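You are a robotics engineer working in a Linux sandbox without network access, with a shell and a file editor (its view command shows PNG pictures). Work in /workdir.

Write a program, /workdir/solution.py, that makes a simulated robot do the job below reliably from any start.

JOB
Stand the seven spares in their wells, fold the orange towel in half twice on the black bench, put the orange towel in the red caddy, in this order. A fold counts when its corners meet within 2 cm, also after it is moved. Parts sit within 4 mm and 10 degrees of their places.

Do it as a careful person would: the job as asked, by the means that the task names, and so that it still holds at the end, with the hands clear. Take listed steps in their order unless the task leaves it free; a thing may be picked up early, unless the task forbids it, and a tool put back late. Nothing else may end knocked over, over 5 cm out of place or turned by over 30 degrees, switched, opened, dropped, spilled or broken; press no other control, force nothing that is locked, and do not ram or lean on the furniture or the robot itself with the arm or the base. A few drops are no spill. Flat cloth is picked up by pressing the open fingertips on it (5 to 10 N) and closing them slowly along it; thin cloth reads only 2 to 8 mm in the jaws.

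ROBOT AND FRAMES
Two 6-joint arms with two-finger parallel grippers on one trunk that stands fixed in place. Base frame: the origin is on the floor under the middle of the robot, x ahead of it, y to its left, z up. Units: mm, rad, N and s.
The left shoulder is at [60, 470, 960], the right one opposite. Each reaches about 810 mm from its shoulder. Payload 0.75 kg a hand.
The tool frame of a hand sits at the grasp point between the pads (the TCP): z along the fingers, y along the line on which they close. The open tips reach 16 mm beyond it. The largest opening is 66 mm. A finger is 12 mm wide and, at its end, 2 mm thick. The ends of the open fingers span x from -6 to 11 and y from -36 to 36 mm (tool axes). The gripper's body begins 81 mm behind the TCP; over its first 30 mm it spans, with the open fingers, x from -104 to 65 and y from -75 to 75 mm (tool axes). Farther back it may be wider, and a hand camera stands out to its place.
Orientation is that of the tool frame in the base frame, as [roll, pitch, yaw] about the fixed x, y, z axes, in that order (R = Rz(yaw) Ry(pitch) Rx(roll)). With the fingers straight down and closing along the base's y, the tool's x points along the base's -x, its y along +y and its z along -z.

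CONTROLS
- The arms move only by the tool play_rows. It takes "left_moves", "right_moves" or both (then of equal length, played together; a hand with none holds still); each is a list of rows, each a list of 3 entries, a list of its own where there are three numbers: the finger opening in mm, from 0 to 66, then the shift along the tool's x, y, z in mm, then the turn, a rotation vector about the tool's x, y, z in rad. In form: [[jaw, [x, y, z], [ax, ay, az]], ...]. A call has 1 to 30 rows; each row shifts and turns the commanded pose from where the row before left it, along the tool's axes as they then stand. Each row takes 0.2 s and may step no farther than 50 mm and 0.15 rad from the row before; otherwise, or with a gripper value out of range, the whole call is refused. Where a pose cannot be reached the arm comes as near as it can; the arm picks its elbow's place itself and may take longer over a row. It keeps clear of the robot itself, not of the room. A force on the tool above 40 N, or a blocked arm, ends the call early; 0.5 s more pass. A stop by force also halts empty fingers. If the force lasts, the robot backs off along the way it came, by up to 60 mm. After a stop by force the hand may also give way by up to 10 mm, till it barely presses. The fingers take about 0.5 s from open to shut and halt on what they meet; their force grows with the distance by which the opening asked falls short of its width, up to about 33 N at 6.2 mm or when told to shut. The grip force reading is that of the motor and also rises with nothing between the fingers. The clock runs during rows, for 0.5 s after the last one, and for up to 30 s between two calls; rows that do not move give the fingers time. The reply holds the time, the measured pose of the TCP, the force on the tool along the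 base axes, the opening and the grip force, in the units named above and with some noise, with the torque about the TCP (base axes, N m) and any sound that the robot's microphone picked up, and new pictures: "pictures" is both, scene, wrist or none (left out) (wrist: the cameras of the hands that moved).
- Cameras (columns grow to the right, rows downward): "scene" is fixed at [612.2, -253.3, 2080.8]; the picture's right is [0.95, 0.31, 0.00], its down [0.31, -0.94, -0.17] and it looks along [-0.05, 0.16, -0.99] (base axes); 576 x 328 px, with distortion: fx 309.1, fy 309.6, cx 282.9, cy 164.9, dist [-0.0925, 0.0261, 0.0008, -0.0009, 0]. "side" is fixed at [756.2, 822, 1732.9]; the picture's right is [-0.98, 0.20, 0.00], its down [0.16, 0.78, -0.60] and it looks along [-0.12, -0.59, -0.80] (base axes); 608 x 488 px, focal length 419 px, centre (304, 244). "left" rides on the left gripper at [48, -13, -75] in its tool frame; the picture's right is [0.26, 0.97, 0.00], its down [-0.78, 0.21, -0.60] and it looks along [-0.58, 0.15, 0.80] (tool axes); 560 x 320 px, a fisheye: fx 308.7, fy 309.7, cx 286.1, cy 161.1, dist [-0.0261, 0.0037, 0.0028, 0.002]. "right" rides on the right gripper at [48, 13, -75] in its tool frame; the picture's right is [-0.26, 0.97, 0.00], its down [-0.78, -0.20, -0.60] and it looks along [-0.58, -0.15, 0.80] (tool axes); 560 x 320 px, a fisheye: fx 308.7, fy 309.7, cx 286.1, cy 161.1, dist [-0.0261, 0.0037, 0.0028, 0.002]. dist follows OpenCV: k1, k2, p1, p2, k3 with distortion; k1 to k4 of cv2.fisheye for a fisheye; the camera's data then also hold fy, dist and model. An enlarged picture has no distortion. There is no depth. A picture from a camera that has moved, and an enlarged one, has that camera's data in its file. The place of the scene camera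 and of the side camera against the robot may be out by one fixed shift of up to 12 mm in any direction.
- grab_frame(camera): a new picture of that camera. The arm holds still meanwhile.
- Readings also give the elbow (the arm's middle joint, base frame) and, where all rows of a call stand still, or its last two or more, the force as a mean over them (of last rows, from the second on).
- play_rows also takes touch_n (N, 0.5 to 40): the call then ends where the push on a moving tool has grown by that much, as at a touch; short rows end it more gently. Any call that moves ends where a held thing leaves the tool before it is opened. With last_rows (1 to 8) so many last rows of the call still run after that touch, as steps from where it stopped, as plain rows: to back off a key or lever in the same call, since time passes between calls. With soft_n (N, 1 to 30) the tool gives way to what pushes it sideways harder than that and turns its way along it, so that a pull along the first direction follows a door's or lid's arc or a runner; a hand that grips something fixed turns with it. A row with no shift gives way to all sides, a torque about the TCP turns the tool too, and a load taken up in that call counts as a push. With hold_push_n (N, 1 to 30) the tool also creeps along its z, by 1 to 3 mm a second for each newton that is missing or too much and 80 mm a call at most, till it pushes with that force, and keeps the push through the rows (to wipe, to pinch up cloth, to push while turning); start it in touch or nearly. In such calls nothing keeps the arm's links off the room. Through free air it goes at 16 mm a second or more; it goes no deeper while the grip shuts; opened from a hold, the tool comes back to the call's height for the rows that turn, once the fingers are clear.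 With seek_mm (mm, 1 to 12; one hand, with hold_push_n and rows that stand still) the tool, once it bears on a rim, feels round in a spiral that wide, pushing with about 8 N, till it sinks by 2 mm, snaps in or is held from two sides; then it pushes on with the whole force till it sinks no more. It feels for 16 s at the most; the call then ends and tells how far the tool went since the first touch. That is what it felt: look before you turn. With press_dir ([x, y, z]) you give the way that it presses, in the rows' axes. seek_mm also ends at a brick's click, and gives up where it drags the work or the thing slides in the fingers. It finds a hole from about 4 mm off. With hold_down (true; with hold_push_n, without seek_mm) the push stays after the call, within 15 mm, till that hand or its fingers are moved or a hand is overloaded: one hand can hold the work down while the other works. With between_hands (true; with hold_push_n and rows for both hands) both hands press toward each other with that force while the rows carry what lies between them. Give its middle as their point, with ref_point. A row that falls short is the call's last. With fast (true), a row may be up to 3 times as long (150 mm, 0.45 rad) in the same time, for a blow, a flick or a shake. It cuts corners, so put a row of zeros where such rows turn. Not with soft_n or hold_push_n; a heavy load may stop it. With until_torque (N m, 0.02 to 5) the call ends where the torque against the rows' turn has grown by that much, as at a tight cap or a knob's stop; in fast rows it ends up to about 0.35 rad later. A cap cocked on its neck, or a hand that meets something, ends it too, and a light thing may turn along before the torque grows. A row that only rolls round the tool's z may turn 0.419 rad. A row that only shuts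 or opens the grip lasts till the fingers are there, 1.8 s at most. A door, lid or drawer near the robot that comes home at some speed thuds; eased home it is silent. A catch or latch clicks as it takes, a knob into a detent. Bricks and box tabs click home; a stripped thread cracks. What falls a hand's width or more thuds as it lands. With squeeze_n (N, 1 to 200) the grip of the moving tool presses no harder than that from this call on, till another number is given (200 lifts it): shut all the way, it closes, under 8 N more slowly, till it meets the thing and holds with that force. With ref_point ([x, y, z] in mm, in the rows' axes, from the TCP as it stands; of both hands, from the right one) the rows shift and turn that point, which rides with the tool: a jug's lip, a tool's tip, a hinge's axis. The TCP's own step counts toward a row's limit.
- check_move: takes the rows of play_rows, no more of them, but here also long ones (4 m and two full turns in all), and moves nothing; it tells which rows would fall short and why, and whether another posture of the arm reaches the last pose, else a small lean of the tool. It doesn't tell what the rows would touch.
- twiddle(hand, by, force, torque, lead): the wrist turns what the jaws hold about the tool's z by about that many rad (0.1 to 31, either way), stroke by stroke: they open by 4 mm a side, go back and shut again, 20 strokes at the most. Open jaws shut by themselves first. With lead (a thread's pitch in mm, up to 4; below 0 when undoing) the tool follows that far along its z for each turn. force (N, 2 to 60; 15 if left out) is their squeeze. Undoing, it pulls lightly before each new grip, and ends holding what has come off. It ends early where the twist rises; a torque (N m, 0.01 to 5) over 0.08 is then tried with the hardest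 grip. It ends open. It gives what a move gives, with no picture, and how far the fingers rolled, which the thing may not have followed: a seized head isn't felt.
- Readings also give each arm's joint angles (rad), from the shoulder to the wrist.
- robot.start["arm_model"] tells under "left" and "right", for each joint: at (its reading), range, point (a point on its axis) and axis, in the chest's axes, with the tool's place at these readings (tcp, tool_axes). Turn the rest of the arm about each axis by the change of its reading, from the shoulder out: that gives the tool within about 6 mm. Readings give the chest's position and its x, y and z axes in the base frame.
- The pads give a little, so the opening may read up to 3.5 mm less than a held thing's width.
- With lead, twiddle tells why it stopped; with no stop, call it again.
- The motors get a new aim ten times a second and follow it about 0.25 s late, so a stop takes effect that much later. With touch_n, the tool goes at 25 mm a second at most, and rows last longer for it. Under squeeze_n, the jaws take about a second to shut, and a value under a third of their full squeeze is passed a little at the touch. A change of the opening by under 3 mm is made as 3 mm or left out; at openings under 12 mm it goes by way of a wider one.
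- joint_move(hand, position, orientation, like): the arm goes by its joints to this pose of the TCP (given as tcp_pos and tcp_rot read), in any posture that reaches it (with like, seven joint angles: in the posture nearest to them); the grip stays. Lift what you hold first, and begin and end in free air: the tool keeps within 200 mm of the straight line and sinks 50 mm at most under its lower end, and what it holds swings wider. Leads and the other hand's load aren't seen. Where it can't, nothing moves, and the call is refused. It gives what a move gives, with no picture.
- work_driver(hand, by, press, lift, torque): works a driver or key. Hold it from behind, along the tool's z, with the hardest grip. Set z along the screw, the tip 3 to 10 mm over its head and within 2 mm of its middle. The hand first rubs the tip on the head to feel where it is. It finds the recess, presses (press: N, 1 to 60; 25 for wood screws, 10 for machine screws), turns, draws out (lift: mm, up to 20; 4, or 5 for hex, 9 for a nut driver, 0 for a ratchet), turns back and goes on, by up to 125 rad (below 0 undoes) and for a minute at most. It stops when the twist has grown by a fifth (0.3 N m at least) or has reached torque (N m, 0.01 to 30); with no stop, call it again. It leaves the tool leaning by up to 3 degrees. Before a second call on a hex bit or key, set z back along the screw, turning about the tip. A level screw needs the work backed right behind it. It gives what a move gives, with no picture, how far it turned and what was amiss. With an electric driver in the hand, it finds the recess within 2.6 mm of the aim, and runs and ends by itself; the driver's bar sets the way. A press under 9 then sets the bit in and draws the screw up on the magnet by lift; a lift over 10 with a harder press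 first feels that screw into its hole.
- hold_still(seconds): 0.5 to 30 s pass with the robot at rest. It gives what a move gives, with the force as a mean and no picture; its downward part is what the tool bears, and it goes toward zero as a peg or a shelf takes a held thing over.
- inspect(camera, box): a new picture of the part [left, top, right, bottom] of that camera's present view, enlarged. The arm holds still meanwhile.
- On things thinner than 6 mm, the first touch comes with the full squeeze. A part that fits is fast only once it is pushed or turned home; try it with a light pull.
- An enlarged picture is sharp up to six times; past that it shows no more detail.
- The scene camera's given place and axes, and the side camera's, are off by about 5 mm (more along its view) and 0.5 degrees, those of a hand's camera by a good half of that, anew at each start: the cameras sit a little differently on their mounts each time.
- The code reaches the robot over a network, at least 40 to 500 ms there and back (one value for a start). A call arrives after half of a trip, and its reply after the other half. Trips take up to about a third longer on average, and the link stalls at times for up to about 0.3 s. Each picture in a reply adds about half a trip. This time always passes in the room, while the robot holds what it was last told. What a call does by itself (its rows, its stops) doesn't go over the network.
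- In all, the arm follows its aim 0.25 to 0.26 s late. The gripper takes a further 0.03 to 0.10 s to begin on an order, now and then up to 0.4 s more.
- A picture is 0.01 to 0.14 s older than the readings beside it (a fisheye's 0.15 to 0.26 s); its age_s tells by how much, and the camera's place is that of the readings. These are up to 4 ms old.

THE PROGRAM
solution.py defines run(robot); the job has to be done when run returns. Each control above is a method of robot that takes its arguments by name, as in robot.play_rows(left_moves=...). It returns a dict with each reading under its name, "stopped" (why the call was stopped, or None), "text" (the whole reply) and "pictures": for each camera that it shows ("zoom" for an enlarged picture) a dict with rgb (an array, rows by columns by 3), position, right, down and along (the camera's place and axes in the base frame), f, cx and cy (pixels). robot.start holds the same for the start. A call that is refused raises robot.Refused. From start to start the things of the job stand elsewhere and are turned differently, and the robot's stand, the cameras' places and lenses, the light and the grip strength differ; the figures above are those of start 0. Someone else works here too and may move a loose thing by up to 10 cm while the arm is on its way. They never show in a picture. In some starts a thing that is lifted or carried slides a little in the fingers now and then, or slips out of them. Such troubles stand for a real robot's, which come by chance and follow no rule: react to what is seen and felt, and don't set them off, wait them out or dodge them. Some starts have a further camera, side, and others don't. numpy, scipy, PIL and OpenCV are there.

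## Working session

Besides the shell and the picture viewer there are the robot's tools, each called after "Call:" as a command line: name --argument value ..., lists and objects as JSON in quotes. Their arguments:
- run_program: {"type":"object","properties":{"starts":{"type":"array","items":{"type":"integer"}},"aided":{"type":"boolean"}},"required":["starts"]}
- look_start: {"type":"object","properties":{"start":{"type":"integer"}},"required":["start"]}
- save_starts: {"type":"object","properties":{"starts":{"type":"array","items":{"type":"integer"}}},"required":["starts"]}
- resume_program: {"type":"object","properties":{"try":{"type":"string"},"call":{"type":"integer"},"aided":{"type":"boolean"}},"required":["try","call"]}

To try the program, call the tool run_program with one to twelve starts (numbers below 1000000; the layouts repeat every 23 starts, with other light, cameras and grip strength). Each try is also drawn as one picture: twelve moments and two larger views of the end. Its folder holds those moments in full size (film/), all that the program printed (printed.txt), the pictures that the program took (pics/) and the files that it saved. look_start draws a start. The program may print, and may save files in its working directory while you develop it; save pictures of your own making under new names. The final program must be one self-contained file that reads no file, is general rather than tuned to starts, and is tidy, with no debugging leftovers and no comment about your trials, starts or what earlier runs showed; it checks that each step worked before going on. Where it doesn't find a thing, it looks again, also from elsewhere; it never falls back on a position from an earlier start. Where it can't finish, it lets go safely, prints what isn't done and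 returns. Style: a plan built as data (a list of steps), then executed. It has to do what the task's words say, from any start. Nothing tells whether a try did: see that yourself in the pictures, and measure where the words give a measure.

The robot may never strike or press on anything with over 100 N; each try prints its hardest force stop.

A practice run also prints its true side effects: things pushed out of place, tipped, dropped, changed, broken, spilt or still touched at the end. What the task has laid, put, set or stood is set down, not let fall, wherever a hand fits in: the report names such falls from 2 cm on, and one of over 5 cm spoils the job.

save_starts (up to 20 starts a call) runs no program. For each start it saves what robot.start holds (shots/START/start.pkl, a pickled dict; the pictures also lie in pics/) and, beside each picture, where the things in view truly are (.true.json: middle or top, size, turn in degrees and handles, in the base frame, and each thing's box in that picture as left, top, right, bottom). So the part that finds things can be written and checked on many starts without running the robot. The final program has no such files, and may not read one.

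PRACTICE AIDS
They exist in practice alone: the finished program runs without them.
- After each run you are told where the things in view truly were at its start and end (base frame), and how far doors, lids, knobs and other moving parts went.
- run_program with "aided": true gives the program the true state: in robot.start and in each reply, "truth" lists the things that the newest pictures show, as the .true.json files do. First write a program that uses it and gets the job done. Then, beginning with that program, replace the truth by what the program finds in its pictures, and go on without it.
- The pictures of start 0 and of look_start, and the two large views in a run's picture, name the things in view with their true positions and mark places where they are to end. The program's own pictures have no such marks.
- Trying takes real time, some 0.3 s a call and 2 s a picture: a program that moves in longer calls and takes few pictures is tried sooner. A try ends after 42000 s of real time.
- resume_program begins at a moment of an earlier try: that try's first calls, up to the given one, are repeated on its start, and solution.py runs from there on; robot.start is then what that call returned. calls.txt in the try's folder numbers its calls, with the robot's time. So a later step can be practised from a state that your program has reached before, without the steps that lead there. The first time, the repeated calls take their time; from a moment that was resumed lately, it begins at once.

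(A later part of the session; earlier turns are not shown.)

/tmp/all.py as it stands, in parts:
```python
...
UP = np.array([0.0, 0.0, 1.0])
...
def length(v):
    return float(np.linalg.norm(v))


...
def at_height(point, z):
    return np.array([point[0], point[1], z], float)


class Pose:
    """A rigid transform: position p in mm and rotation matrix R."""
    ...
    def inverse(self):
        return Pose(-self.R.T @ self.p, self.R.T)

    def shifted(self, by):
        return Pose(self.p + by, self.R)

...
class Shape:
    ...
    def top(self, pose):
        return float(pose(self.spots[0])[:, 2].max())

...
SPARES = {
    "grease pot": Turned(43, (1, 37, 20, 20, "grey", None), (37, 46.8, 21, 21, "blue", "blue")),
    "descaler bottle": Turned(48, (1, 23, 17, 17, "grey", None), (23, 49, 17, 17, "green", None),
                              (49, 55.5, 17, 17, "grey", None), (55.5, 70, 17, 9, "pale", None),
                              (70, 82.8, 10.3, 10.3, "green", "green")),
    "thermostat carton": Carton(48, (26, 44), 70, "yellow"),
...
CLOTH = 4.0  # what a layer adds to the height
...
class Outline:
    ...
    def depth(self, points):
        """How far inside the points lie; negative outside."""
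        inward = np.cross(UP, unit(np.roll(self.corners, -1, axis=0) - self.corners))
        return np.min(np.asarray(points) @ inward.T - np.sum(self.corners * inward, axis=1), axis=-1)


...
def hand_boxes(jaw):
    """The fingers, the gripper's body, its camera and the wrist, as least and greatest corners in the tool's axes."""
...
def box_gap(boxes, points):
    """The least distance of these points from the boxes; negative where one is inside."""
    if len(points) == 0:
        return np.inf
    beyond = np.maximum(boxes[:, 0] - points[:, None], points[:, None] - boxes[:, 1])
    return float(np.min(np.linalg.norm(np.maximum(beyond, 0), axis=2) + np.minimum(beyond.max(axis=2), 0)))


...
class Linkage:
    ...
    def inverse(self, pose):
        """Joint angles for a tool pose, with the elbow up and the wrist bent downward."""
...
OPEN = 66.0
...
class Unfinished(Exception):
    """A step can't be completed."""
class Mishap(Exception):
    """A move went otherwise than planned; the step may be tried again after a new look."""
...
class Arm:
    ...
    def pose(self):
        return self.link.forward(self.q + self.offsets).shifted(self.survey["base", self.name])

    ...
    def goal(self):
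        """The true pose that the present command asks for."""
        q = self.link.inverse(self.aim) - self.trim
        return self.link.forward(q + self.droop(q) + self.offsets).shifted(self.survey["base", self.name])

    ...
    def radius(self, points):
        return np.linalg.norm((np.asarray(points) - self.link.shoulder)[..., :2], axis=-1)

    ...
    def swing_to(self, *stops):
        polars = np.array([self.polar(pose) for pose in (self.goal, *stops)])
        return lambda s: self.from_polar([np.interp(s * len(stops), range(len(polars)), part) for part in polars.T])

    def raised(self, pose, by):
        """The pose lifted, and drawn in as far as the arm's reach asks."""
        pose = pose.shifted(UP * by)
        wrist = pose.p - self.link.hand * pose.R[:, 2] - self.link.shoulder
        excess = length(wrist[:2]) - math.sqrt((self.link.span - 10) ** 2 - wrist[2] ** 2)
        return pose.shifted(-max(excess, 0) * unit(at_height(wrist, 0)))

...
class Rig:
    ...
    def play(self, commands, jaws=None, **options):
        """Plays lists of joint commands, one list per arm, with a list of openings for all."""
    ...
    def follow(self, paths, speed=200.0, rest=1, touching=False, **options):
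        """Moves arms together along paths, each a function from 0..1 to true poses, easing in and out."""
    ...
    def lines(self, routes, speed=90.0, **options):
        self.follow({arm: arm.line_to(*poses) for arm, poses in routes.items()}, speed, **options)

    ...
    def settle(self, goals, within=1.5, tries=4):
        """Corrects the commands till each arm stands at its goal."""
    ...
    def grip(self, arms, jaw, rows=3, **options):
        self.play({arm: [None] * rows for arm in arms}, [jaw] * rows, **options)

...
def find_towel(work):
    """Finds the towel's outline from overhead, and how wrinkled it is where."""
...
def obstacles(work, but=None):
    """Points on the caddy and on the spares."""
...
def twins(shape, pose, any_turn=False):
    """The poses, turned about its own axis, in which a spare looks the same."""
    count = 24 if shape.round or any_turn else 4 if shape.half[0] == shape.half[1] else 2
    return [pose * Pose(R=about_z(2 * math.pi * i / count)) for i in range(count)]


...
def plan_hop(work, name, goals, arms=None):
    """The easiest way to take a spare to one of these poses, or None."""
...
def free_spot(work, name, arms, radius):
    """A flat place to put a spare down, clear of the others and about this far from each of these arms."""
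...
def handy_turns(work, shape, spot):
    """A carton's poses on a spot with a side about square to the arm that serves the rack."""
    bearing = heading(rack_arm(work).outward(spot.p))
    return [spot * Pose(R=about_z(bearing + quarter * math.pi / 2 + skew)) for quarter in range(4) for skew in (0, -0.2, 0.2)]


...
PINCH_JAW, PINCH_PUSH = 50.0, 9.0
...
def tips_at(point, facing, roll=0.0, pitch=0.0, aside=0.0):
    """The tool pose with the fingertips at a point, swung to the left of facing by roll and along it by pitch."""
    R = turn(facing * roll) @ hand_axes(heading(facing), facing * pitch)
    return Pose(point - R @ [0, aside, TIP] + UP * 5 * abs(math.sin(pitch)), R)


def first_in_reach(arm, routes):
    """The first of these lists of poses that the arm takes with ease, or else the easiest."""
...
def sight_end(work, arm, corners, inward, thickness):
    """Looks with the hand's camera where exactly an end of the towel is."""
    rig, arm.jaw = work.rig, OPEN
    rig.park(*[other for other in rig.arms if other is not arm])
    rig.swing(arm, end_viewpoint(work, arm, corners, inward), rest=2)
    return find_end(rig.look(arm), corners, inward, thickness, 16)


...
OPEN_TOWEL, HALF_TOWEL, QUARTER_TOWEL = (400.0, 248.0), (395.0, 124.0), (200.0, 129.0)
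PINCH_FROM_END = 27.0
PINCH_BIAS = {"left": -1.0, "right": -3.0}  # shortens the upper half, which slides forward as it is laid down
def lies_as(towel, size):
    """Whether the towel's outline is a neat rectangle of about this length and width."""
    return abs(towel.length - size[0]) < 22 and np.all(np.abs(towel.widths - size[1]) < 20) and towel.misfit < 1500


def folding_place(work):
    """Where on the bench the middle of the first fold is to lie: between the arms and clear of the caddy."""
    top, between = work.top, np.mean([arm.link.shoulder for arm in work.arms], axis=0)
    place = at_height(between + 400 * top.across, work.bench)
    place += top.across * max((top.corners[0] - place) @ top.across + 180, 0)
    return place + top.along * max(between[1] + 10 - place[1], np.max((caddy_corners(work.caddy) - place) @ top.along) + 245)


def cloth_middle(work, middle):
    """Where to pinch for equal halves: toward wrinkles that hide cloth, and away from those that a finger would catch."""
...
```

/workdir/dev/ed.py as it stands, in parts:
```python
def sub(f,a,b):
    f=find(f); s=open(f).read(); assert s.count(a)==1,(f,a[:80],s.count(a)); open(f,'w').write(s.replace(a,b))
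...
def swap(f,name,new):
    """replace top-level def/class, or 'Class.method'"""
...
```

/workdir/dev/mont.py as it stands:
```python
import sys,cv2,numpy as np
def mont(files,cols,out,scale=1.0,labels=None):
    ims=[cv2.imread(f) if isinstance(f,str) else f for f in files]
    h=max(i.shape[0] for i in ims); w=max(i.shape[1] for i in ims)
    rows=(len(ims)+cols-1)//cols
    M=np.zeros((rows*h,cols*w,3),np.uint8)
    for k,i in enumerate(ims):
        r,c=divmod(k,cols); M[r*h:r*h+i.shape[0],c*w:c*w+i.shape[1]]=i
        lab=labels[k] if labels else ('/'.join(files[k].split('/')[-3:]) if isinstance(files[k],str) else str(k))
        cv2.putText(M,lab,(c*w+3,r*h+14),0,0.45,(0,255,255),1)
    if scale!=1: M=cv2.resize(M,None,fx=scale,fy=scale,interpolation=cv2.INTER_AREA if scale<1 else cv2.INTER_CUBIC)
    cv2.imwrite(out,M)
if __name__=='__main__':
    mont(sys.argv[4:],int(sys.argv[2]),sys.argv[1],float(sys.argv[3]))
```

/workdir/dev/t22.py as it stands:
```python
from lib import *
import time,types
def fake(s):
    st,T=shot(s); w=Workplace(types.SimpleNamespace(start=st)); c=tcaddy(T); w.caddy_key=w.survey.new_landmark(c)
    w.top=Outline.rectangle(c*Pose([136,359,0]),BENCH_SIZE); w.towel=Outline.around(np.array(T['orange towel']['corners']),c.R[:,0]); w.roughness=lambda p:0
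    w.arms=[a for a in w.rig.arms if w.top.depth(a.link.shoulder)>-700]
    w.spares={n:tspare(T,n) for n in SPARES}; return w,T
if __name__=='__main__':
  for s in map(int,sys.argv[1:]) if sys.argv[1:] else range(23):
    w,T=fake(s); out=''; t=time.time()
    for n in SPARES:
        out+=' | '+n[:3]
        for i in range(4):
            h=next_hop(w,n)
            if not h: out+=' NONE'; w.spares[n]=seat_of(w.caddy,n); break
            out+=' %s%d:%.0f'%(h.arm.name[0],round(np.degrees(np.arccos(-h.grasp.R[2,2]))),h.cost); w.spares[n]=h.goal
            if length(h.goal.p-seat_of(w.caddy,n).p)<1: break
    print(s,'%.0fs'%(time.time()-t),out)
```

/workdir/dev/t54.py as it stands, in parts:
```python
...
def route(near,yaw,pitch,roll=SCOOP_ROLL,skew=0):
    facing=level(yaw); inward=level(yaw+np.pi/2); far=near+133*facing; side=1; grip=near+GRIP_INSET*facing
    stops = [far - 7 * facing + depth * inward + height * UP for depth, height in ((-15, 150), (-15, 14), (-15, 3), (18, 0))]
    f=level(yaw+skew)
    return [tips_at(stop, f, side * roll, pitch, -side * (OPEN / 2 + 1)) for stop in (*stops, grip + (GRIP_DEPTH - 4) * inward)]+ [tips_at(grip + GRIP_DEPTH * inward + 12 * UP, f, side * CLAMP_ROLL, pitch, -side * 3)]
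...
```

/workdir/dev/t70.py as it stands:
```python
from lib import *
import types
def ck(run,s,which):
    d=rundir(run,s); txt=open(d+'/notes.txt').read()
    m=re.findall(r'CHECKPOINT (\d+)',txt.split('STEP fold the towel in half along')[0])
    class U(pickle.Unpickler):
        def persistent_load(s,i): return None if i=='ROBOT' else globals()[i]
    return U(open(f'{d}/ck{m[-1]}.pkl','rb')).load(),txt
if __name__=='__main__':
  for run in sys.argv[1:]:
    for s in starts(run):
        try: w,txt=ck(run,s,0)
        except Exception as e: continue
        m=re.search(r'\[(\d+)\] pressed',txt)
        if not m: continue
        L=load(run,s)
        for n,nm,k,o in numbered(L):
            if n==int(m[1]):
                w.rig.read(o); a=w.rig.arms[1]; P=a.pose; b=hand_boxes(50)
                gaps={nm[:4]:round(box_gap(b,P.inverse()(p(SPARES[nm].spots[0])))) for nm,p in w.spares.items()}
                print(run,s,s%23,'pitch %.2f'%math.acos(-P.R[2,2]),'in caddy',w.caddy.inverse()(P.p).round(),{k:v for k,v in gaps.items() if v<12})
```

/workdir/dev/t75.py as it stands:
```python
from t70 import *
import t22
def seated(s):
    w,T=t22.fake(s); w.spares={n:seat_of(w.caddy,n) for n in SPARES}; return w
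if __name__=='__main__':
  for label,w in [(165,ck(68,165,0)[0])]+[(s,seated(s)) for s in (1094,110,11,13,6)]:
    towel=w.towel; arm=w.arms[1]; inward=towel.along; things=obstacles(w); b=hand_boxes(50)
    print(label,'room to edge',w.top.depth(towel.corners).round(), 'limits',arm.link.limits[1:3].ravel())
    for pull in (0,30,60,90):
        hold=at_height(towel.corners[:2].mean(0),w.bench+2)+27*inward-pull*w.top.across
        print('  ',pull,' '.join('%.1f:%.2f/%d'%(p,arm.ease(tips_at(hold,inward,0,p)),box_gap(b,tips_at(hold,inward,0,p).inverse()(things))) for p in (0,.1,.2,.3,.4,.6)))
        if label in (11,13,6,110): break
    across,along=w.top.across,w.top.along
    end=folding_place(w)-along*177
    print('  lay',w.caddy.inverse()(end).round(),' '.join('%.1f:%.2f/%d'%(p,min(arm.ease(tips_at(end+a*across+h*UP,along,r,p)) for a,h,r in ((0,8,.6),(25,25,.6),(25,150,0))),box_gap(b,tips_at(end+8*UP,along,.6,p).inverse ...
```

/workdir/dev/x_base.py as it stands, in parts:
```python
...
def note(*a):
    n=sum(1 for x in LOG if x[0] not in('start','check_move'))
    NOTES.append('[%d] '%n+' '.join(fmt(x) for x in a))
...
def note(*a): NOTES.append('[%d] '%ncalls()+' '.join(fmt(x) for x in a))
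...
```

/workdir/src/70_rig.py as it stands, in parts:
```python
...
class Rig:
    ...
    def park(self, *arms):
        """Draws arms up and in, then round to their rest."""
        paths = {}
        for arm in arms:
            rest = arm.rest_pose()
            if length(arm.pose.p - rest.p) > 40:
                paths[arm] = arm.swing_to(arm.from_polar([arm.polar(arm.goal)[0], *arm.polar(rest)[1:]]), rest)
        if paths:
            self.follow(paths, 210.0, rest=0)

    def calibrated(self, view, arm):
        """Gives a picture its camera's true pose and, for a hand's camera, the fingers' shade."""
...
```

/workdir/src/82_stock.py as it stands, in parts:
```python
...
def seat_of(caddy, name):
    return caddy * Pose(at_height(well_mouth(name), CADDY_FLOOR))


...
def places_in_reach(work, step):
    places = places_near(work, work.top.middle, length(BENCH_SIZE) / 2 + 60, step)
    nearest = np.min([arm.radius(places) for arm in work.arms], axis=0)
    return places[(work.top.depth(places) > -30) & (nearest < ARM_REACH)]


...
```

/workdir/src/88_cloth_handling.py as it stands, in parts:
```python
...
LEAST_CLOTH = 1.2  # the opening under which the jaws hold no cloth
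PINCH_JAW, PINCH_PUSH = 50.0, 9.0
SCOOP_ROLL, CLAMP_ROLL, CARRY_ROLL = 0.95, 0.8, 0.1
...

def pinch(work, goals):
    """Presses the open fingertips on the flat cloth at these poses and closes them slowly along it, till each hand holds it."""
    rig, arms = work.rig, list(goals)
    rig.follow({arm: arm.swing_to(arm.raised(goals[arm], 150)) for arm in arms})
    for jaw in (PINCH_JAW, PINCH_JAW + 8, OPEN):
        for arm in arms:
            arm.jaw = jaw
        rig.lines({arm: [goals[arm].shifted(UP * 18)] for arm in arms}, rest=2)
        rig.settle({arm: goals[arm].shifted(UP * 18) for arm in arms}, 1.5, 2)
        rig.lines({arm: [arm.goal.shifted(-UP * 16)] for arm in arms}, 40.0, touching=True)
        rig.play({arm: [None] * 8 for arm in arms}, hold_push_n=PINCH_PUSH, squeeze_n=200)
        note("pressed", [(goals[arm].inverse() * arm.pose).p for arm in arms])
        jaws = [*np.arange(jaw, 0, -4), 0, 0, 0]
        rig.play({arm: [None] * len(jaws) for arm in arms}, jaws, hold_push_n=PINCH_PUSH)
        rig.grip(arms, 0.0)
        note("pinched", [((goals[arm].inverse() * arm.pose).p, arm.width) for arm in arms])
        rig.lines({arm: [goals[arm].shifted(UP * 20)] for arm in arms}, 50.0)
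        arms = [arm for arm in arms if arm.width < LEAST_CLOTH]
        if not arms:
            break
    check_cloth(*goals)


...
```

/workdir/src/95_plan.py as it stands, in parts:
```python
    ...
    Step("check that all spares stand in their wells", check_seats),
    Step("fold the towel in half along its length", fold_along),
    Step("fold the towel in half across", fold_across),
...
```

```bash
cd /workdir && cat src/82_stock.py | sed -n 1,45p; cat dev/ed.py; sed -n 1,200p src/38_cloth.py
```

```text
# ---------------------------------------------------------------- taking stock

ARM_REACH = 830.0
FALLEN = ["lying", "upside down"]


def seat_of(caddy, name):
    return caddy * Pose(at_height(well_mouth(name), CADDY_FLOOR))


def on_surfaces(work, points):
    """The points dropped onto what lies under them: the bench, the towel, the caddy's floor or its rack."""
    points, local = np.array(points, float), work.caddy.inverse()(points)[..., :2]
    in_well = np.any([np.linalg.norm(local - well_mouth(name)[:2], axis=-1) < 6 for name in WELLS], axis=0)
    in_caddy = np.where((local[..., 1] > RACK_EDGE) & ~in_well, RACK_TOP, CADDY_FLOOR)
    points[..., 2] = work.bench + np.where(np.all(np.abs(local) < CADDY_HALF, axis=-1), in_caddy,
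                                           CLOTH * (work.towel.depth(points) > 0))
    return points


def places_near(work, centre, radius, step=3.5):
    grid = Plan(Pose(centre), (radius, radius), step).points.reshape(-1, 3)
    return on_surfaces(work, grid[np.linalg.norm(grid - centre, axis=1) <= radius])


def places_in_reach(work, step):
    places = places_near(work, work.top.middle, length(BENCH_SIZE) / 2 + 60, step)
    nearest = np.min([arm.radius(places) for arm in work.arms], axis=0)
    return places[(work.top.depth(places) > -30) & (nearest < ARM_REACH)]


def look_over(work, points):
    """An overhead picture of these points and of what stands on them, with the arms out of the way."""
    work.rig.park(*work.rig.arms)
    points = np.atleast_2d(points)
    return work.rig.overview(np.concatenate([points + [x, y, z] for x, y in 30 * CORNER_SIGNS for z in (0, 90)]))


def without_caddy(work, view):
    """The picture with the caddy's edges hidden, so that they aren't taken for those of a spare."""
    view, caddy = copy.copy(view), work.caddy
    view.hidden = np.array(getattr(view, "hidden", np.zeros(view.rgb.shape[:2], np.uint8)))
    points, tangents = caddy_edges(caddy.inverse()(view.pose.p))
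    starts, ends = (np.round(view.pixels(caddy(points + step * tangents))).astype(int) for step in (-3, 3))
    widths = np.ceil(2.5 * view.focal[0] / np.linalg.norm(caddy(points) - view.pose.p, axis=1)).astype(int)
def sub(f,a,b):
    f=find(f); s=open(f).read(); assert s.count(a)==1,(f,a[:80],s.count(a)); open(f,'w').write(s.replace(a,b))
def find(f):
    import glob
    return f if '/' in f else glob.glob('/workdir/src/'+f+'*')[0]
def swap(f,name,new):
    """replace top-level def/class, or 'Class.method'"""
    import ast
    f=find(f); s=open(f).read(); body=ast.parse(s).body
    for part in name.split('.'):
        node=[n for n in body if getattr(n,'name',None)==part][0]; body=node.body
    L=s.split('\n'); a=min([node.lineno]+[d.lineno for d in node.decorator_list])-1; b=node.end_lineno
    if not new:
        while b<len(L)-1 and not L[b].strip(): b+=1
    open(f,'w').write('\n'.join(L[:a]+(new.rstrip('\n').lstrip('\n').split('\n') if new else [])+L[b:]))
# ---------------------------------------------------------------- the bench and the towel in pictures

BENCH_SIZE = np.array([680.0, 1180.0])
CLOTH = 4.0  # what a layer adds to the height


class Plan:
    """A level grid of points, to see a picture as if from straight above."""

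    def __init__(self, frame, half, step):
        self.frame, self.step, self.low = frame, step, -np.array(half, float)
        x, y = np.meshgrid(*[np.arange(-h, h + step / 2, step) for h in half])
        self.points = frame(np.dstack([x, y, 0 * x]))

    def of(self, view, image):
        pixels = view.pixels(self.points)
        return (sample(image, pixels).T * in_sight(view, pixels, 1).T).T

    def place(self, cells):
        cells = np.reshape(cells, (-1, 2))
        return self.frame(np.column_stack([cells * self.step + self.low, np.zeros(len(cells))]))

    def at(self, image, points):
        return sample(image, (self.frame.inverse()(points)[None, :, :2] - self.low) / self.step)[0]

    def disc(self, radius):
        size = 2 * int(radius / self.step) + 1
        return cv2.getStructuringElement(cv2.MORPH_ELLIPSE, (size, size))


class Outline:
    """Four corners, counterclockwise from the near right one; the long sides are the near and the far one."""

    def __init__(self, corners):
        self.corners = np.array(corners, float)
        self.middle = self.corners.mean(axis=0)
        a, b, c, d = self.corners
        self.along = unit(c + d - a - b)
        self.across = np.cross(self.along, UP)
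        self.length = float((c + d - a - b) @ self.along / 2)
        self.widths = np.array([b - a, c - d]) @ self.across

    @classmethod
    def rectangle(cls, frame, size):
        return cls(frame(np.column_stack([-CORNER_SIGNS * size / 2, np.zeros(4)])))

    @classmethod
    def around(cls, points, away):
        """The least rectangle round the points, with its near side opposite to the direction away."""
        middle, sides, angle = cv2.minAreaRect(points[:, :2].astype(np.float32))
        across = level(math.radians(angle + 90 * (sides[0] > sides[1])))
        frame = Pose(at_height(middle, points[0, 2]), about_z(heading(across * np.sign(across @ away))))
        return cls.rectangle(frame, sorted(sides))

    def sides(self):
        return zip(self.corners, np.roll(self.corners, -1, axis=0))

    def depth(self, points):
        """How far inside the points lie; negative outside."""
        inward = np.cross(UP, unit(np.roll(self.corners, -1, axis=0) - self.corners))
        return np.min(np.asarray(points) @ inward.T - np.sum(self.corners * inward, axis=1), axis=-1)


def largest_blob(mask):
    _, labels, stats, _ = cv2.connectedComponentsWithStats(mask.astype(np.uint8), connectivity=4)
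    return labels == 1 + (np.argmax(stats[1:, cv2.CC_STAT_AREA]) if len(stats) > 1 else 0)


@per_view
def exposure(view):
    """The picture's red and green, as parts of the most that it shows of each."""
    return view.rgb[..., :2] / np.maximum(np.percentile(view.rgb[::3, ::3, :2], 99.8, axis=(0, 1)), 210).astype(np.float32)


@per_view
def orangeness(view):
    """How much of each pixel is the towel's orange, which glare makes a pale yellow, from 0 to 1."""
    r, g, b = np.moveaxis(balanced(view) + 0.12, -1, 0)
    hue, glaring = (g - b) / np.maximum(r - b, 1e-3), exposure(view) > 0.92
    return (ramp((g - b) / g * (1 + 0.6 * glaring.all(axis=2)), 0.06, 0.2) * ramp(hue, 0.22, 0.34)
            * np.maximum(ramp(hue, 0.9, 0.75), glaring[..., 0]))


@per_view
def clothness(view):
    """How much of each pixel is the towel, be it orange, or white by a stripe or by glare."""
    return np.maximum(orangeness(view), ramp(exposure(view).min(axis=2), 0.78, 0.9))


def spot_bench(view, caddy):
    """The bench's top: the rectangle of its size, with the caddy on it, whose sides lie best on edges."""
    light = np.log(view.rgb.mean(axis=2, dtype=np.float32) + 20)
    best = (-np.inf, None)
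    for angle in np.radians(np.arange(-25, 25.1, 0.5)):
        plan = Plan(caddy * Pose(R=about_z(angle)), BENCH_SIZE - CADDY_HALF, 5.0)
        picture, total, middle = plan.of(view, light), 0, []
        for flat, size, low in zip((picture, picture.T), BENCH_SIZE, plan.low):
            steps = np.clip((flat[:, 2:] - flat[:, :-2]) * (flat[:, 2:] * flat[:, :-2] > 0), -0.2, 0.2).sum(axis=0)
            span = int(size / plan.step)
            score = steps[:-span] - 0.5 * ndimage.minimum_filter1d(steps, 7)[span:]
            total += score.max()
            middle.append(low + (np.argmax(score) + 1) * plan.step + size / 2)
        best = max(best, (total, plan.frame * Pose([*middle, 0])), key=lambda b: b[0])
    return Outline.rectangle(best[1], BENCH_SIZE)


def cloth_side(view, start, end, thickness, reach):
    """The towel's border near the line from start to end, with the cloth to its left: its two ends, or None."""
    along, middle = unit(end - start), (start + end) / 2
    outward = np.cross(along, UP)
    height = thickness if (view.pose.p - middle) @ outward < 0 else min(thickness / 3, 5)
    plan = Plan(Pose(middle + UP * height, about_z(heading(outward))), (reach + 4, length(end - start) / 2), 0.5)
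    sums = np.cumsum(cv2.blur(plan.of(view, 2 * clothness(view) - 1), (1, 5))[::4], axis=1)
    step = (2 * sums[:, 8:-8] - sums[:, :-16] - sums[:, 16:]) / 16
    clear = step.max(axis=1) > 0.62
    stations, offsets = np.linspace(0, 1, len(step))[clear], np.argmax(step, axis=1)[clear] * 0.5 - reach
    if clear.mean() < 0.25:
        return None
    line = np.array([0, np.median(offsets)])
    for width in (8, 4, 2, 2):
        line = np.polyfit(stations, offsets, 1, w=1 / (1 + ((offsets - np.polyval(line, stations)) / width) ** 2))
    return start + outward * line[1], end + outward * line.sum()


def crossing(first, second):
    (a, b), (c, d) = first, second
    return a + (b - a) * np.cross(c - a, d - c)[2] / np.cross(b - a, d - c)[2]


def spot_towel(view, bench):
    """The outline of the towel, open or folded, in an overview; None if there is none."""
    plan = Plan(Pose(bench.middle + 5 * UP, about_z(heading(bench.across))), BENCH_SIZE / 2 + 20, 2.0)
    orange, cloth = (cv2.medianBlur((plan.of(view, image * (balanced(view)[..., 0] > 1.15)) > 0.5).astype(np.uint8), 5)
                     for image in (orangeness(view), clothness(view)))
    solid = cv2.morphologyEx(cloth & cv2.dilate(orange, plan.disc(24)), cv2.MORPH_CLOSE, plan.disc(16))
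    body = largest_blob(cv2.morphologyEx(solid, cv2.MORPH_OPEN, plan.disc(40)))
    if not body.any() or not solid[body].all():
        return None
    rough = Outline.around(plan.place(np.argwhere(body)[:, ::-1]) - 5 * UP, bench.across + 0.3 * bench.along)
    outline = rough
    for reach in (45, 12):
        sides = [(a + 10 * unit(b - a), b - 10 * unit(b - a)) for a, b in outline.sides()]
        sides = [cloth_side(view, *side, 4e5 / (rough.length * rough.widths[0]), reach) or side for side in sides]
        outline = Outline([crossing(sides[i - 1], sides[i]) for i in range(4)])
    inside, cloth = outline.depth(plan.points) * view.holds(view.pixels(plan.points), 4), largest_blob(solid & cloth | body)
    outline.misfit = float(np.sum(cloth & (inside < -6)) + np.sum(~cloth & (inside > 6))) * plan.step ** 2
    return outline


def border_and_stripe(view, corner, inward, aside, thickness):
    """How far inward from a corner of the outline the cloth begins, and how far the top layer's first stripe lies."""
    depths = np.arange(-30, 120, 0.5)
    grid = corner + depths[:, None] * inward + np.arange(14, 38, 2)[:, None, None] * aside
    orange = np.median(sample(orangeness(view), view.pixels(grid + UP * 0.6 * thickness)), axis=0)
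    pale = np.median(sample(view.rgb[..., 2], view.pixels(grid + UP * 1.2 * thickness)), axis=0)
    border = depths[np.argmin(np.cumsum(orange - 0.5)[depths < 30])]
    band = -ndimage.gaussian_filter1d(pale, 18, order=2) * (np.abs(depths - border - 65) < 35)
    return float(border), float(depths[np.argmax(band)])


def roughness(view, towel, points):
    """How much the shading tells of wrinkles round these points of the open towel."""
    plan = Plan(Pose(towel.middle + 4 * UP, about_z(heading(towel.across))), (150, 225), 2.0)
    plain = cv2.erode((plan.of(view, orangeness(view)) > 0.9).astype(np.float32), plan.disc(6))
    light = plan.of(view, np.log(view.rgb[..., :2].mean(axis=2, dtype=np.float32) + 10))
    fine, broad = (cv2.GaussianBlur(light * plain, (0, 0), blur) / (cv2.GaussianBlur(plain, (0, 0), blur) + 1e-6)
                   for blur in (2, 7))
    shade = cv2.GaussianBlur(np.abs(fine - broad) * plain, (0, 0), 3)
    return plan.at(cv2.GaussianBlur(cv2.dilate(shade, plan.disc(24)), (0, 0), 4), points) / np.percentile(shade, 99.5)
```

```bash
cd /workdir/dev && cat > e70.py <<'E'
from ed import *
sub('88','''def pinch(work, goals):''','''def free_pitches(work, point, facing):
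    """The pitches at which a hand can press on the cloth at this point and stay clear of the spares."""
    things, boxes = obstacles(work), hand_boxes(OPEN)
    return [0.0, *itertools.takewhile(lambda pitch: box_gap(boxes, tips_at(point, facing, 0, pitch).inverse()(things)) > 0,
                                      np.arange(0.05, 1, 0.05))]


def press_cloth(rig, goals, jaw, push):
    """Presses the fingertips on the cloth at these poses, coming from just above them."""
    for arm in goals:
        arm.jaw = jaw
    above = {arm: goal.shifted(UP * 18) for arm, goal in goals.items()}
    rig.lines({arm: [pose] for arm, pose in above.items()}, rest=2)
    rig.settle(above, 1.5, 2)
    rig.lines({arm: [arm.goal.shifted(-UP * 16)] for arm in goals}, 40.0, touching=True)
    rig.play({arm: [None] * 8 for arm in goals}, hold_push_n=push, squeeze_n=200)
    note("pressed", [(goal.inverse() * arm.pose).p for arm, goal in goals.items()])


def slide_cloth(work, strokes):
    """Slides the flat cloth under the fingertips; each arm's stroke is a point, the way that the hand faces and a shift."""
    rig = work.rig
    routes = {arm: first_in_reach(arm, ([tips_at(point + part * shift, facing, 0, pitch) for part in (0, 1)]
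                                        for pitch in free_pitches(work, point, facing)))
              for arm, (point, facing, shift) in strokes.items()}
    rig.follow({arm: arm.swing_to(arm.raised(route[0], 150)) for arm, route in routes.items()})
    press_cloth(rig, {arm: route[0] for arm, route in routes.items()}, 16.0, SLIDE_PUSH)
    rig.lines({arm: [arm.goal.shifted(route[1].p - route[0].p)] for arm, route in routes.items()}, 40.0, rest=2, touching=True,
              hold_push_n=SLIDE_PUSH)
    note("slid", [(route[1].inverse() * arm.pose).p for arm, route in routes.items()])
    rig.lines({arm: [arm.pose.shifted(UP * 20), arm.raised(arm.pose, 150)] for arm in routes})


def pinch(work, goals):''')
sub('88','''        for arm in arms:
            arm.jaw = jaw
        rig.lines({arm: [goals[arm].shifted(UP * 18)] for arm in arms}, rest=2)
        rig.settle({arm: goals[arm].shifted(UP * 18) for arm in arms}, 1.5, 2)
        rig.lines({arm: [arm.goal.shifted(-UP * 16)] for arm in arms}, 40.0, touching=True)
        rig.play({arm: [None] * 8 for arm in arms}, hold_push_n=PINCH_PUSH, squeeze_n=200)
        note("pressed", [(goals[arm].inverse() * arm.pose).p for arm in arms])
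''','''        press_cloth(rig, {arm: goals[arm] for arm in arms}, jaw, PINCH_PUSH)
''')
sub('88','PINCH_JAW, PINCH_PUSH = 50.0, 9.0','PINCH_JAW, PINCH_PUSH, SLIDE_PUSH = 50.0, 9.0, 4.0')
swap('90','fold_along','''
def towel_ends(work):
    """For each arm, the near and the far corner of the towel's end on its side, and the way inward from there."""
    if len(work.arms) < 2:
        raise Unfinished("only one hand reaches the towel")
    towel = work.towel
    return list(zip(work.arms, (towel.corners[[3, 2]], towel.corners[:2]), (-towel.along, towel.along)))


def spread_towel(work):
    """Draws the open towel's near edge toward the robot where a pleat narrows it or its middle line is hard to reach."""
    across, ends = work.top.across, towel_ends(work)

    def ease(pull):
        holds = [(arm, corners.mean(axis=0) + PINCH_FROM_END * inward - pull * across + CLOTH * UP, inward)
                 for arm, corners, inward in ends]
        return min(max(arm.ease(tips_at(hold, inward, 0, pitch)) for pitch in free_pitches(work, hold, inward))
                   for arm, hold, inward in holds)

    pulls = np.arange(0, max(work.top.depth(work.towel.corners).min(), 1), 10)
    pull, strokes = max(pulls, key=lambda pull: min(ease(pull), 0.15)) if ease(0) < 0.02 else 0, {}
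    for arm, (near, far), inward in ends:
        pleat = OPEN_TOWEL[1] - length(far - near)
        shift = pull + pleat * (pleat > 18)
        if shift:
            strokes[arm] = near + 30 * across + 40 * inward + CLOTH * UP, inward, -(shift + 5) * across
    note("spread", pull, len(strokes))
    if strokes:
        slide_cloth(work, strokes)
        find_towel(work)


def fold_along(work):
    """Lifts the towel by its middle line, so that its halves hang together, and lays it down again."""
    rig, across, along = work.rig, work.top.across, work.top.along
    find_towel(work)
    if lies_as(work.towel, HALF_TOWEL):
        return
    if abs(work.towel.length - OPEN_TOWEL[0]) > 30 or work.towel.widths.min() < 170:
        raise Unfinished("the towel doesn't lie open")
    spread_towel(work)
    if not lies_as(work.towel, OPEN_TOWEL):
        raise Mishap("the towel doesn't lie flat")
    ends, holds, routes = towel_ends(work), [], {}
    for arm, corners, inward in ends:
        middle = sight_end(work, arm, corners, inward, CLOTH).mean(axis=0) + PINCH_FROM_END * inward
        holds.append(cloth_middle(work, middle) + PINCH_BIAS[arm.name] * work.towel.across)
    for (arm, _, inward), hold, sign in zip(ends, holds, (-1, 1)):
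        end = folding_place(work) - sign * along * (length(holds[0] - holds[1]) / 2 + 5)
        routes[arm] = first_in_reach(arm, (
            [tips_at(hold + rise, inward, 0, pitch) for rise in (CLOTH * UP, 170 * UP - 25 * across - 3 * inward)]
            + [tips_at(end + ahead * across + height * UP, sign * along, sign * min(roll * part, roll), pitch)
               for ahead, height, part in ((-175, 155, 0), (-90, 70, 0.5), (-22, 14, 1), (0, 8, 1), (25, 25, 1), (0, 150, 0))]
            for pitch in free_pitches(work, hold + CLOTH * UP, inward) for roll in np.arange(0.6, -0.41, -0.1)))
    pinch(work, {arm: route[0] for arm, route in routes.items()})
    rig.lines({arm: route[1:2] for arm, route in routes.items()})
    rig.lines({arm: route[2:3] for arm, route in routes.items()})
    rig.lines({arm: route[3:6] for arm, route in routes.items()}, touching=True)
    rig.grip(work.arms, 20.0)
    rig.lines({arm: route[6:] for arm, route in routes.items()})
    find_towel(work)
    if not lies_as(work.towel, HALF_TOWEL):
        raise Mishap("the towel's long edges don't meet")
''')
E
python3 e70.py; cat > t76.py <<'E'
from t75 import *
for label,w in [(165,ck(68,165,0)[0])]+[(s,seated(s)) for s in (1094,110,*range(21),22)]:
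    out=''
    across,along=w.top.across,w.top.along; things=obstacles(w); b=hand_boxes(10)
    for (arm,corners,inward),sign in zip(towel_ends(w),(-1,1)):
        hold=at_height(corners.mean(0),w.bench)+27*inward-across*{165:50,1094:90}.get(label,0); end=folding_place(w)-sign*along*177
        for old in (1,0):
            opts=[(p,r) for p in (np.arange(0,1,.05) if old else free_pitches(w,hold+CLOTH*UP,inward)) for r in np.arange(.6,-.01 if old else -.41,-.1)]
            R=[[tips_at(hold + rise, inward, 0, pitch) for rise in (CLOTH * UP, 170 * UP - 25*(1-old) * across - 3 * inward)]
            + [tips_at(end + ahead * across + height * UP, sign * along, sign * min(roll * part, roll), pitch)
               for ahead, height, part in ((-175, 155, 0), (-90, 70, 0.5), (-22, 14, 1), (0, 8, 1), (25, 25, 1), (25*old, 150, 0))] for pitch,roll in opts]
            E=[min(arm.ease(*r),.05) for r in R]; i=int(np.argmax(E))
            out+=' %s p%.2f r%.1f e%.2f g%d'%('|' if old else '>',*opts[i],E[i],min(99,*[box_gap(b,p.inverse()(things)) for p in R[i]]))
    print(label,out)
E
python3 t76.py
```

```text
165  | p0.00 r0.5 e0.05 g99 > p0.00 r0.5 e0.05 g99 | p0.05 r0.2 e0.05 g17 > p0.00 r0.1 e0.05 g21
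1094  | p0.00 r0.1 e0.05 g99 > p0.00 r0.1 e0.05 g99 | p0.80 r0.0 e-0.14 g-16 > p0.20 r-0.4 e0.05 g10
110  | p0.50 r0.2 e0.01 g99 > p0.40 r0.2 e0.01 g99 | p0.05 r0.1 e0.05 g23 > p0.00 r0.1 e0.05 g27
0  | p0.00 r0.1 e0.05 g99 > p0.00 r0.1 e0.05 g99 | p0.00 r0.1 e0.05 g24 > p0.00 r0.1 e0.05 g24
1  | p0.00 r0.5 e0.05 g99 > p0.00 r0.5 e0.05 g99 | p0.05 r0.0 e0.05 g26 > p0.00 r0.0 e0.05 g30
2  | p0.00 r0.3 e0.05 g99 > p0.00 r0.3 e0.05 g99 | p0.00 r0.2 e0.05 g26 > p0.00 r0.2 e0.05 g26
3  | p0.00 r0.3 e0.05 g99 > p0.00 r0.3 e0.05 g99 | p0.00 r0.2 e0.05 g23 > p0.00 r0.2 e0.05 g23
4  | p0.00 r0.4 e0.05 g99 > p0.00 r0.4 e0.05 g99 | p0.00 r0.1 e0.05 g22 > p0.00 r0.1 e0.05 g22
5  | p0.00 r0.2 e0.05 g99 > p0.00 r0.2 e0.05 g99 | p0.00 r0.3 e0.05 g30 > p0.00 r0.3 e0.05 g30
6  | p0.00 r0.3 e0.05 g99 > p0.00 r0.3 e0.05 g99 | p0.00 r0.3 e0.05 g13 > p0.00 r0.3 e0.05 g13
7  | p0.00 r0.3 e0.05 g99 > p0.00 r0.3 e0.05 g99 | p0.00 r0.2 e0.05 g17 > p0.00 r0.2 e0.05 g17
8  | p0.00 r0.6 e0.05 g99 > p0.00 r0.6 e0.05 g99 | p0.10 r0.0 e0.05 g16 > p0.00 r0.0 e0.05 g23
9  | p0.00 r0.4 e0.05 g99 > p0.00 r0.4 e0.05 g99 | p0.00 r0.2 e0.05 g23 > p0.00 r0.2 e0.05 g23
10  | p0.00 r0.5 e0.05 g99 > p0.00 r0.5 e0.05 g99 | p0.10 r0.0 e0.05 g22 > p0.00 r0.0 e0.05 g30
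11  | p0.00 r0.3 e0.05 g99 > p0.00 r0.3 e0.05 g99 | p0.15 r0.1 e0.05 g7 > p0.10 r0.1 e0.05 g12
12  | p0.00 r0.2 e0.05 g99 > p0.00 r0.2 e0.05 g99 | p0.00 r0.4 e0.05 g44 > p0.00 r0.4 e0.05 g44
13  | p0.00 r0.6 e0.05 g99 > p0.00 r0.6 e0.05 g99 | p0.15 r0.1 e0.05 g14 > p0.15 r0.1 e0.05 g14
14  | p0.00 r0.6 e0.05 g99 > p0.00 r0.6 e0.05 g99 | p0.05 r0.0 e0.05 g26 > p0.00 r0.0 e0.05 g30
15  | p0.00 r0.5 e0.05 g99 > p0.00 r0.5 e0.05 g99 | p0.05 r0.0 e0.05 g16 > p0.05 r0.0 e0.05 g16
16  | p0.00 r0.2 e0.05 g99 > p0.00 r0.2 e0.05 g99 | p0.00 r0.3 e0.05 g24 > p0.00 r0.3 e0.05 g24
17  | p0.00 r0.4 e0.05 g99 > p0.00 r0.4 e0.05 g99 | p0.00 r0.1 e0.05 g20 > p0.00 r0.1 e0.05 g20
18  | p0.00 r0.2 e0.05 g99 > p0.00 r0.2 e0.05 g99 | p0.00 r0.3 e0.05 g25 > p0.00 r0.3 e0.05 g25
19  | p0.00 r0.2 e0.05 g99 > p0.00 r0.2 e0.05 g99 | p0.00 r0.4 e0.05 g50 > p0.00 r0.4 e0.05 g50
20  | p0.00 r0.3 e0.05 g99 > p0.00 r0.3 e0.05 g99 | p0.00 r0.3 e0.05 g31 > p0.00 r0.3 e0.05 g31
22  | p0.00 r0.2 e0.05 g99 > p0.00 r0.2 e0.05 g99 | p0.00 r0.1 e0.05 g27 > p0.00 r0.1 e0.05 g27
```

```bash
cd /workdir/dev && cat > t77.py <<'E'
from lib import *
import t22,time
w,T=t22.fake(int(sys.argv[1]))
for n in SPARES:
    r=free_spot(w,n,w.arms,560); sh=SPARES[n]; out=''
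    for rad in (560,590,620,650):
        P=places_in_reach(w,8.); P=P[w.top.depth(P)>40]; c=np.abs(w.arms[1].radius(P)-rad)*10+w.arms[0].radius(P); p=Pose(P[np.argmin(c)])
        w.spares[n]=p if sh.round else handy_turns(w,sh,p)[0]; h=plan_hop(w,n,twins(sh,seat_of(w.caddy,n)))
        out+=' %d/%d:'%(rad,w.arms[0].radius(p.p))+('%d:%.0f'%(round(np.degrees(np.arccos(-h.grasp.R[2,2]))),h.cost) if h else 'NONE')
    w.spares[n]=seat_of(w.caddy,n)
    print(n,[round(a.radius(r.p)) for a in w.arms],round(w.top.depth(r.p)),out)
E
python3 t77.py 1094; grep -E "STEP|hop|MISHAP" ../runs/068_start165/notes.txt | cut -c1-120 | head -40
```

```text
grease pot [655, 659] 138  560/640:NONE 590/597:NONE 620/577:NONE 650/530:NONE
descaler bottle [655, 659] 138  560/640:40:4 590/597:40:4 620/577:40:4 650/530:40:4
thermostat carton [655, 659] 138  560/640:30:3 590/597:30:3 620/577:30:3 650/530:30:3
drain valve [655, 659] 138  560/640:10:2 590/597:10:3 620/577:20:3 650/530:30:4
anode rod [655, 659] 138  560/640:0:1 590/597:10:1 620/577:20:2 650/530:30:2
sealant stick [655, 659] 138  560/640:0:1 590/597:10:2 620/577:20:2 650/530:30:3
lamp carton [655, 659] 138  560/640:0:2 590/597:10:3 620/577:20:3 650/530:30:4
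[0] STEP find the red caddy
[3] STEP find the bench and the towel
[6] STEP calibrate the arms by the caddy
[34] STEP stand the grease pot in its well
[110] STEP stand the descaler bottle in its well
[171] STEP stand the thermostat carton in its well
[238] STEP stand the drain valve in its well
[303] STEP stand the anode rod in its well
[365] STEP stand the sealant stick in its well
[428] STEP stand the lamp carton in its well
[488] STEP check that all spares stand in their wells
[508] STEP fold the towel in half along its length
[541] MISHAP fold the towel in half along its length the right hand has no hold of the towel
[576] MISHAP fold the towel in half along its length the right hand has no hold of the towel
```

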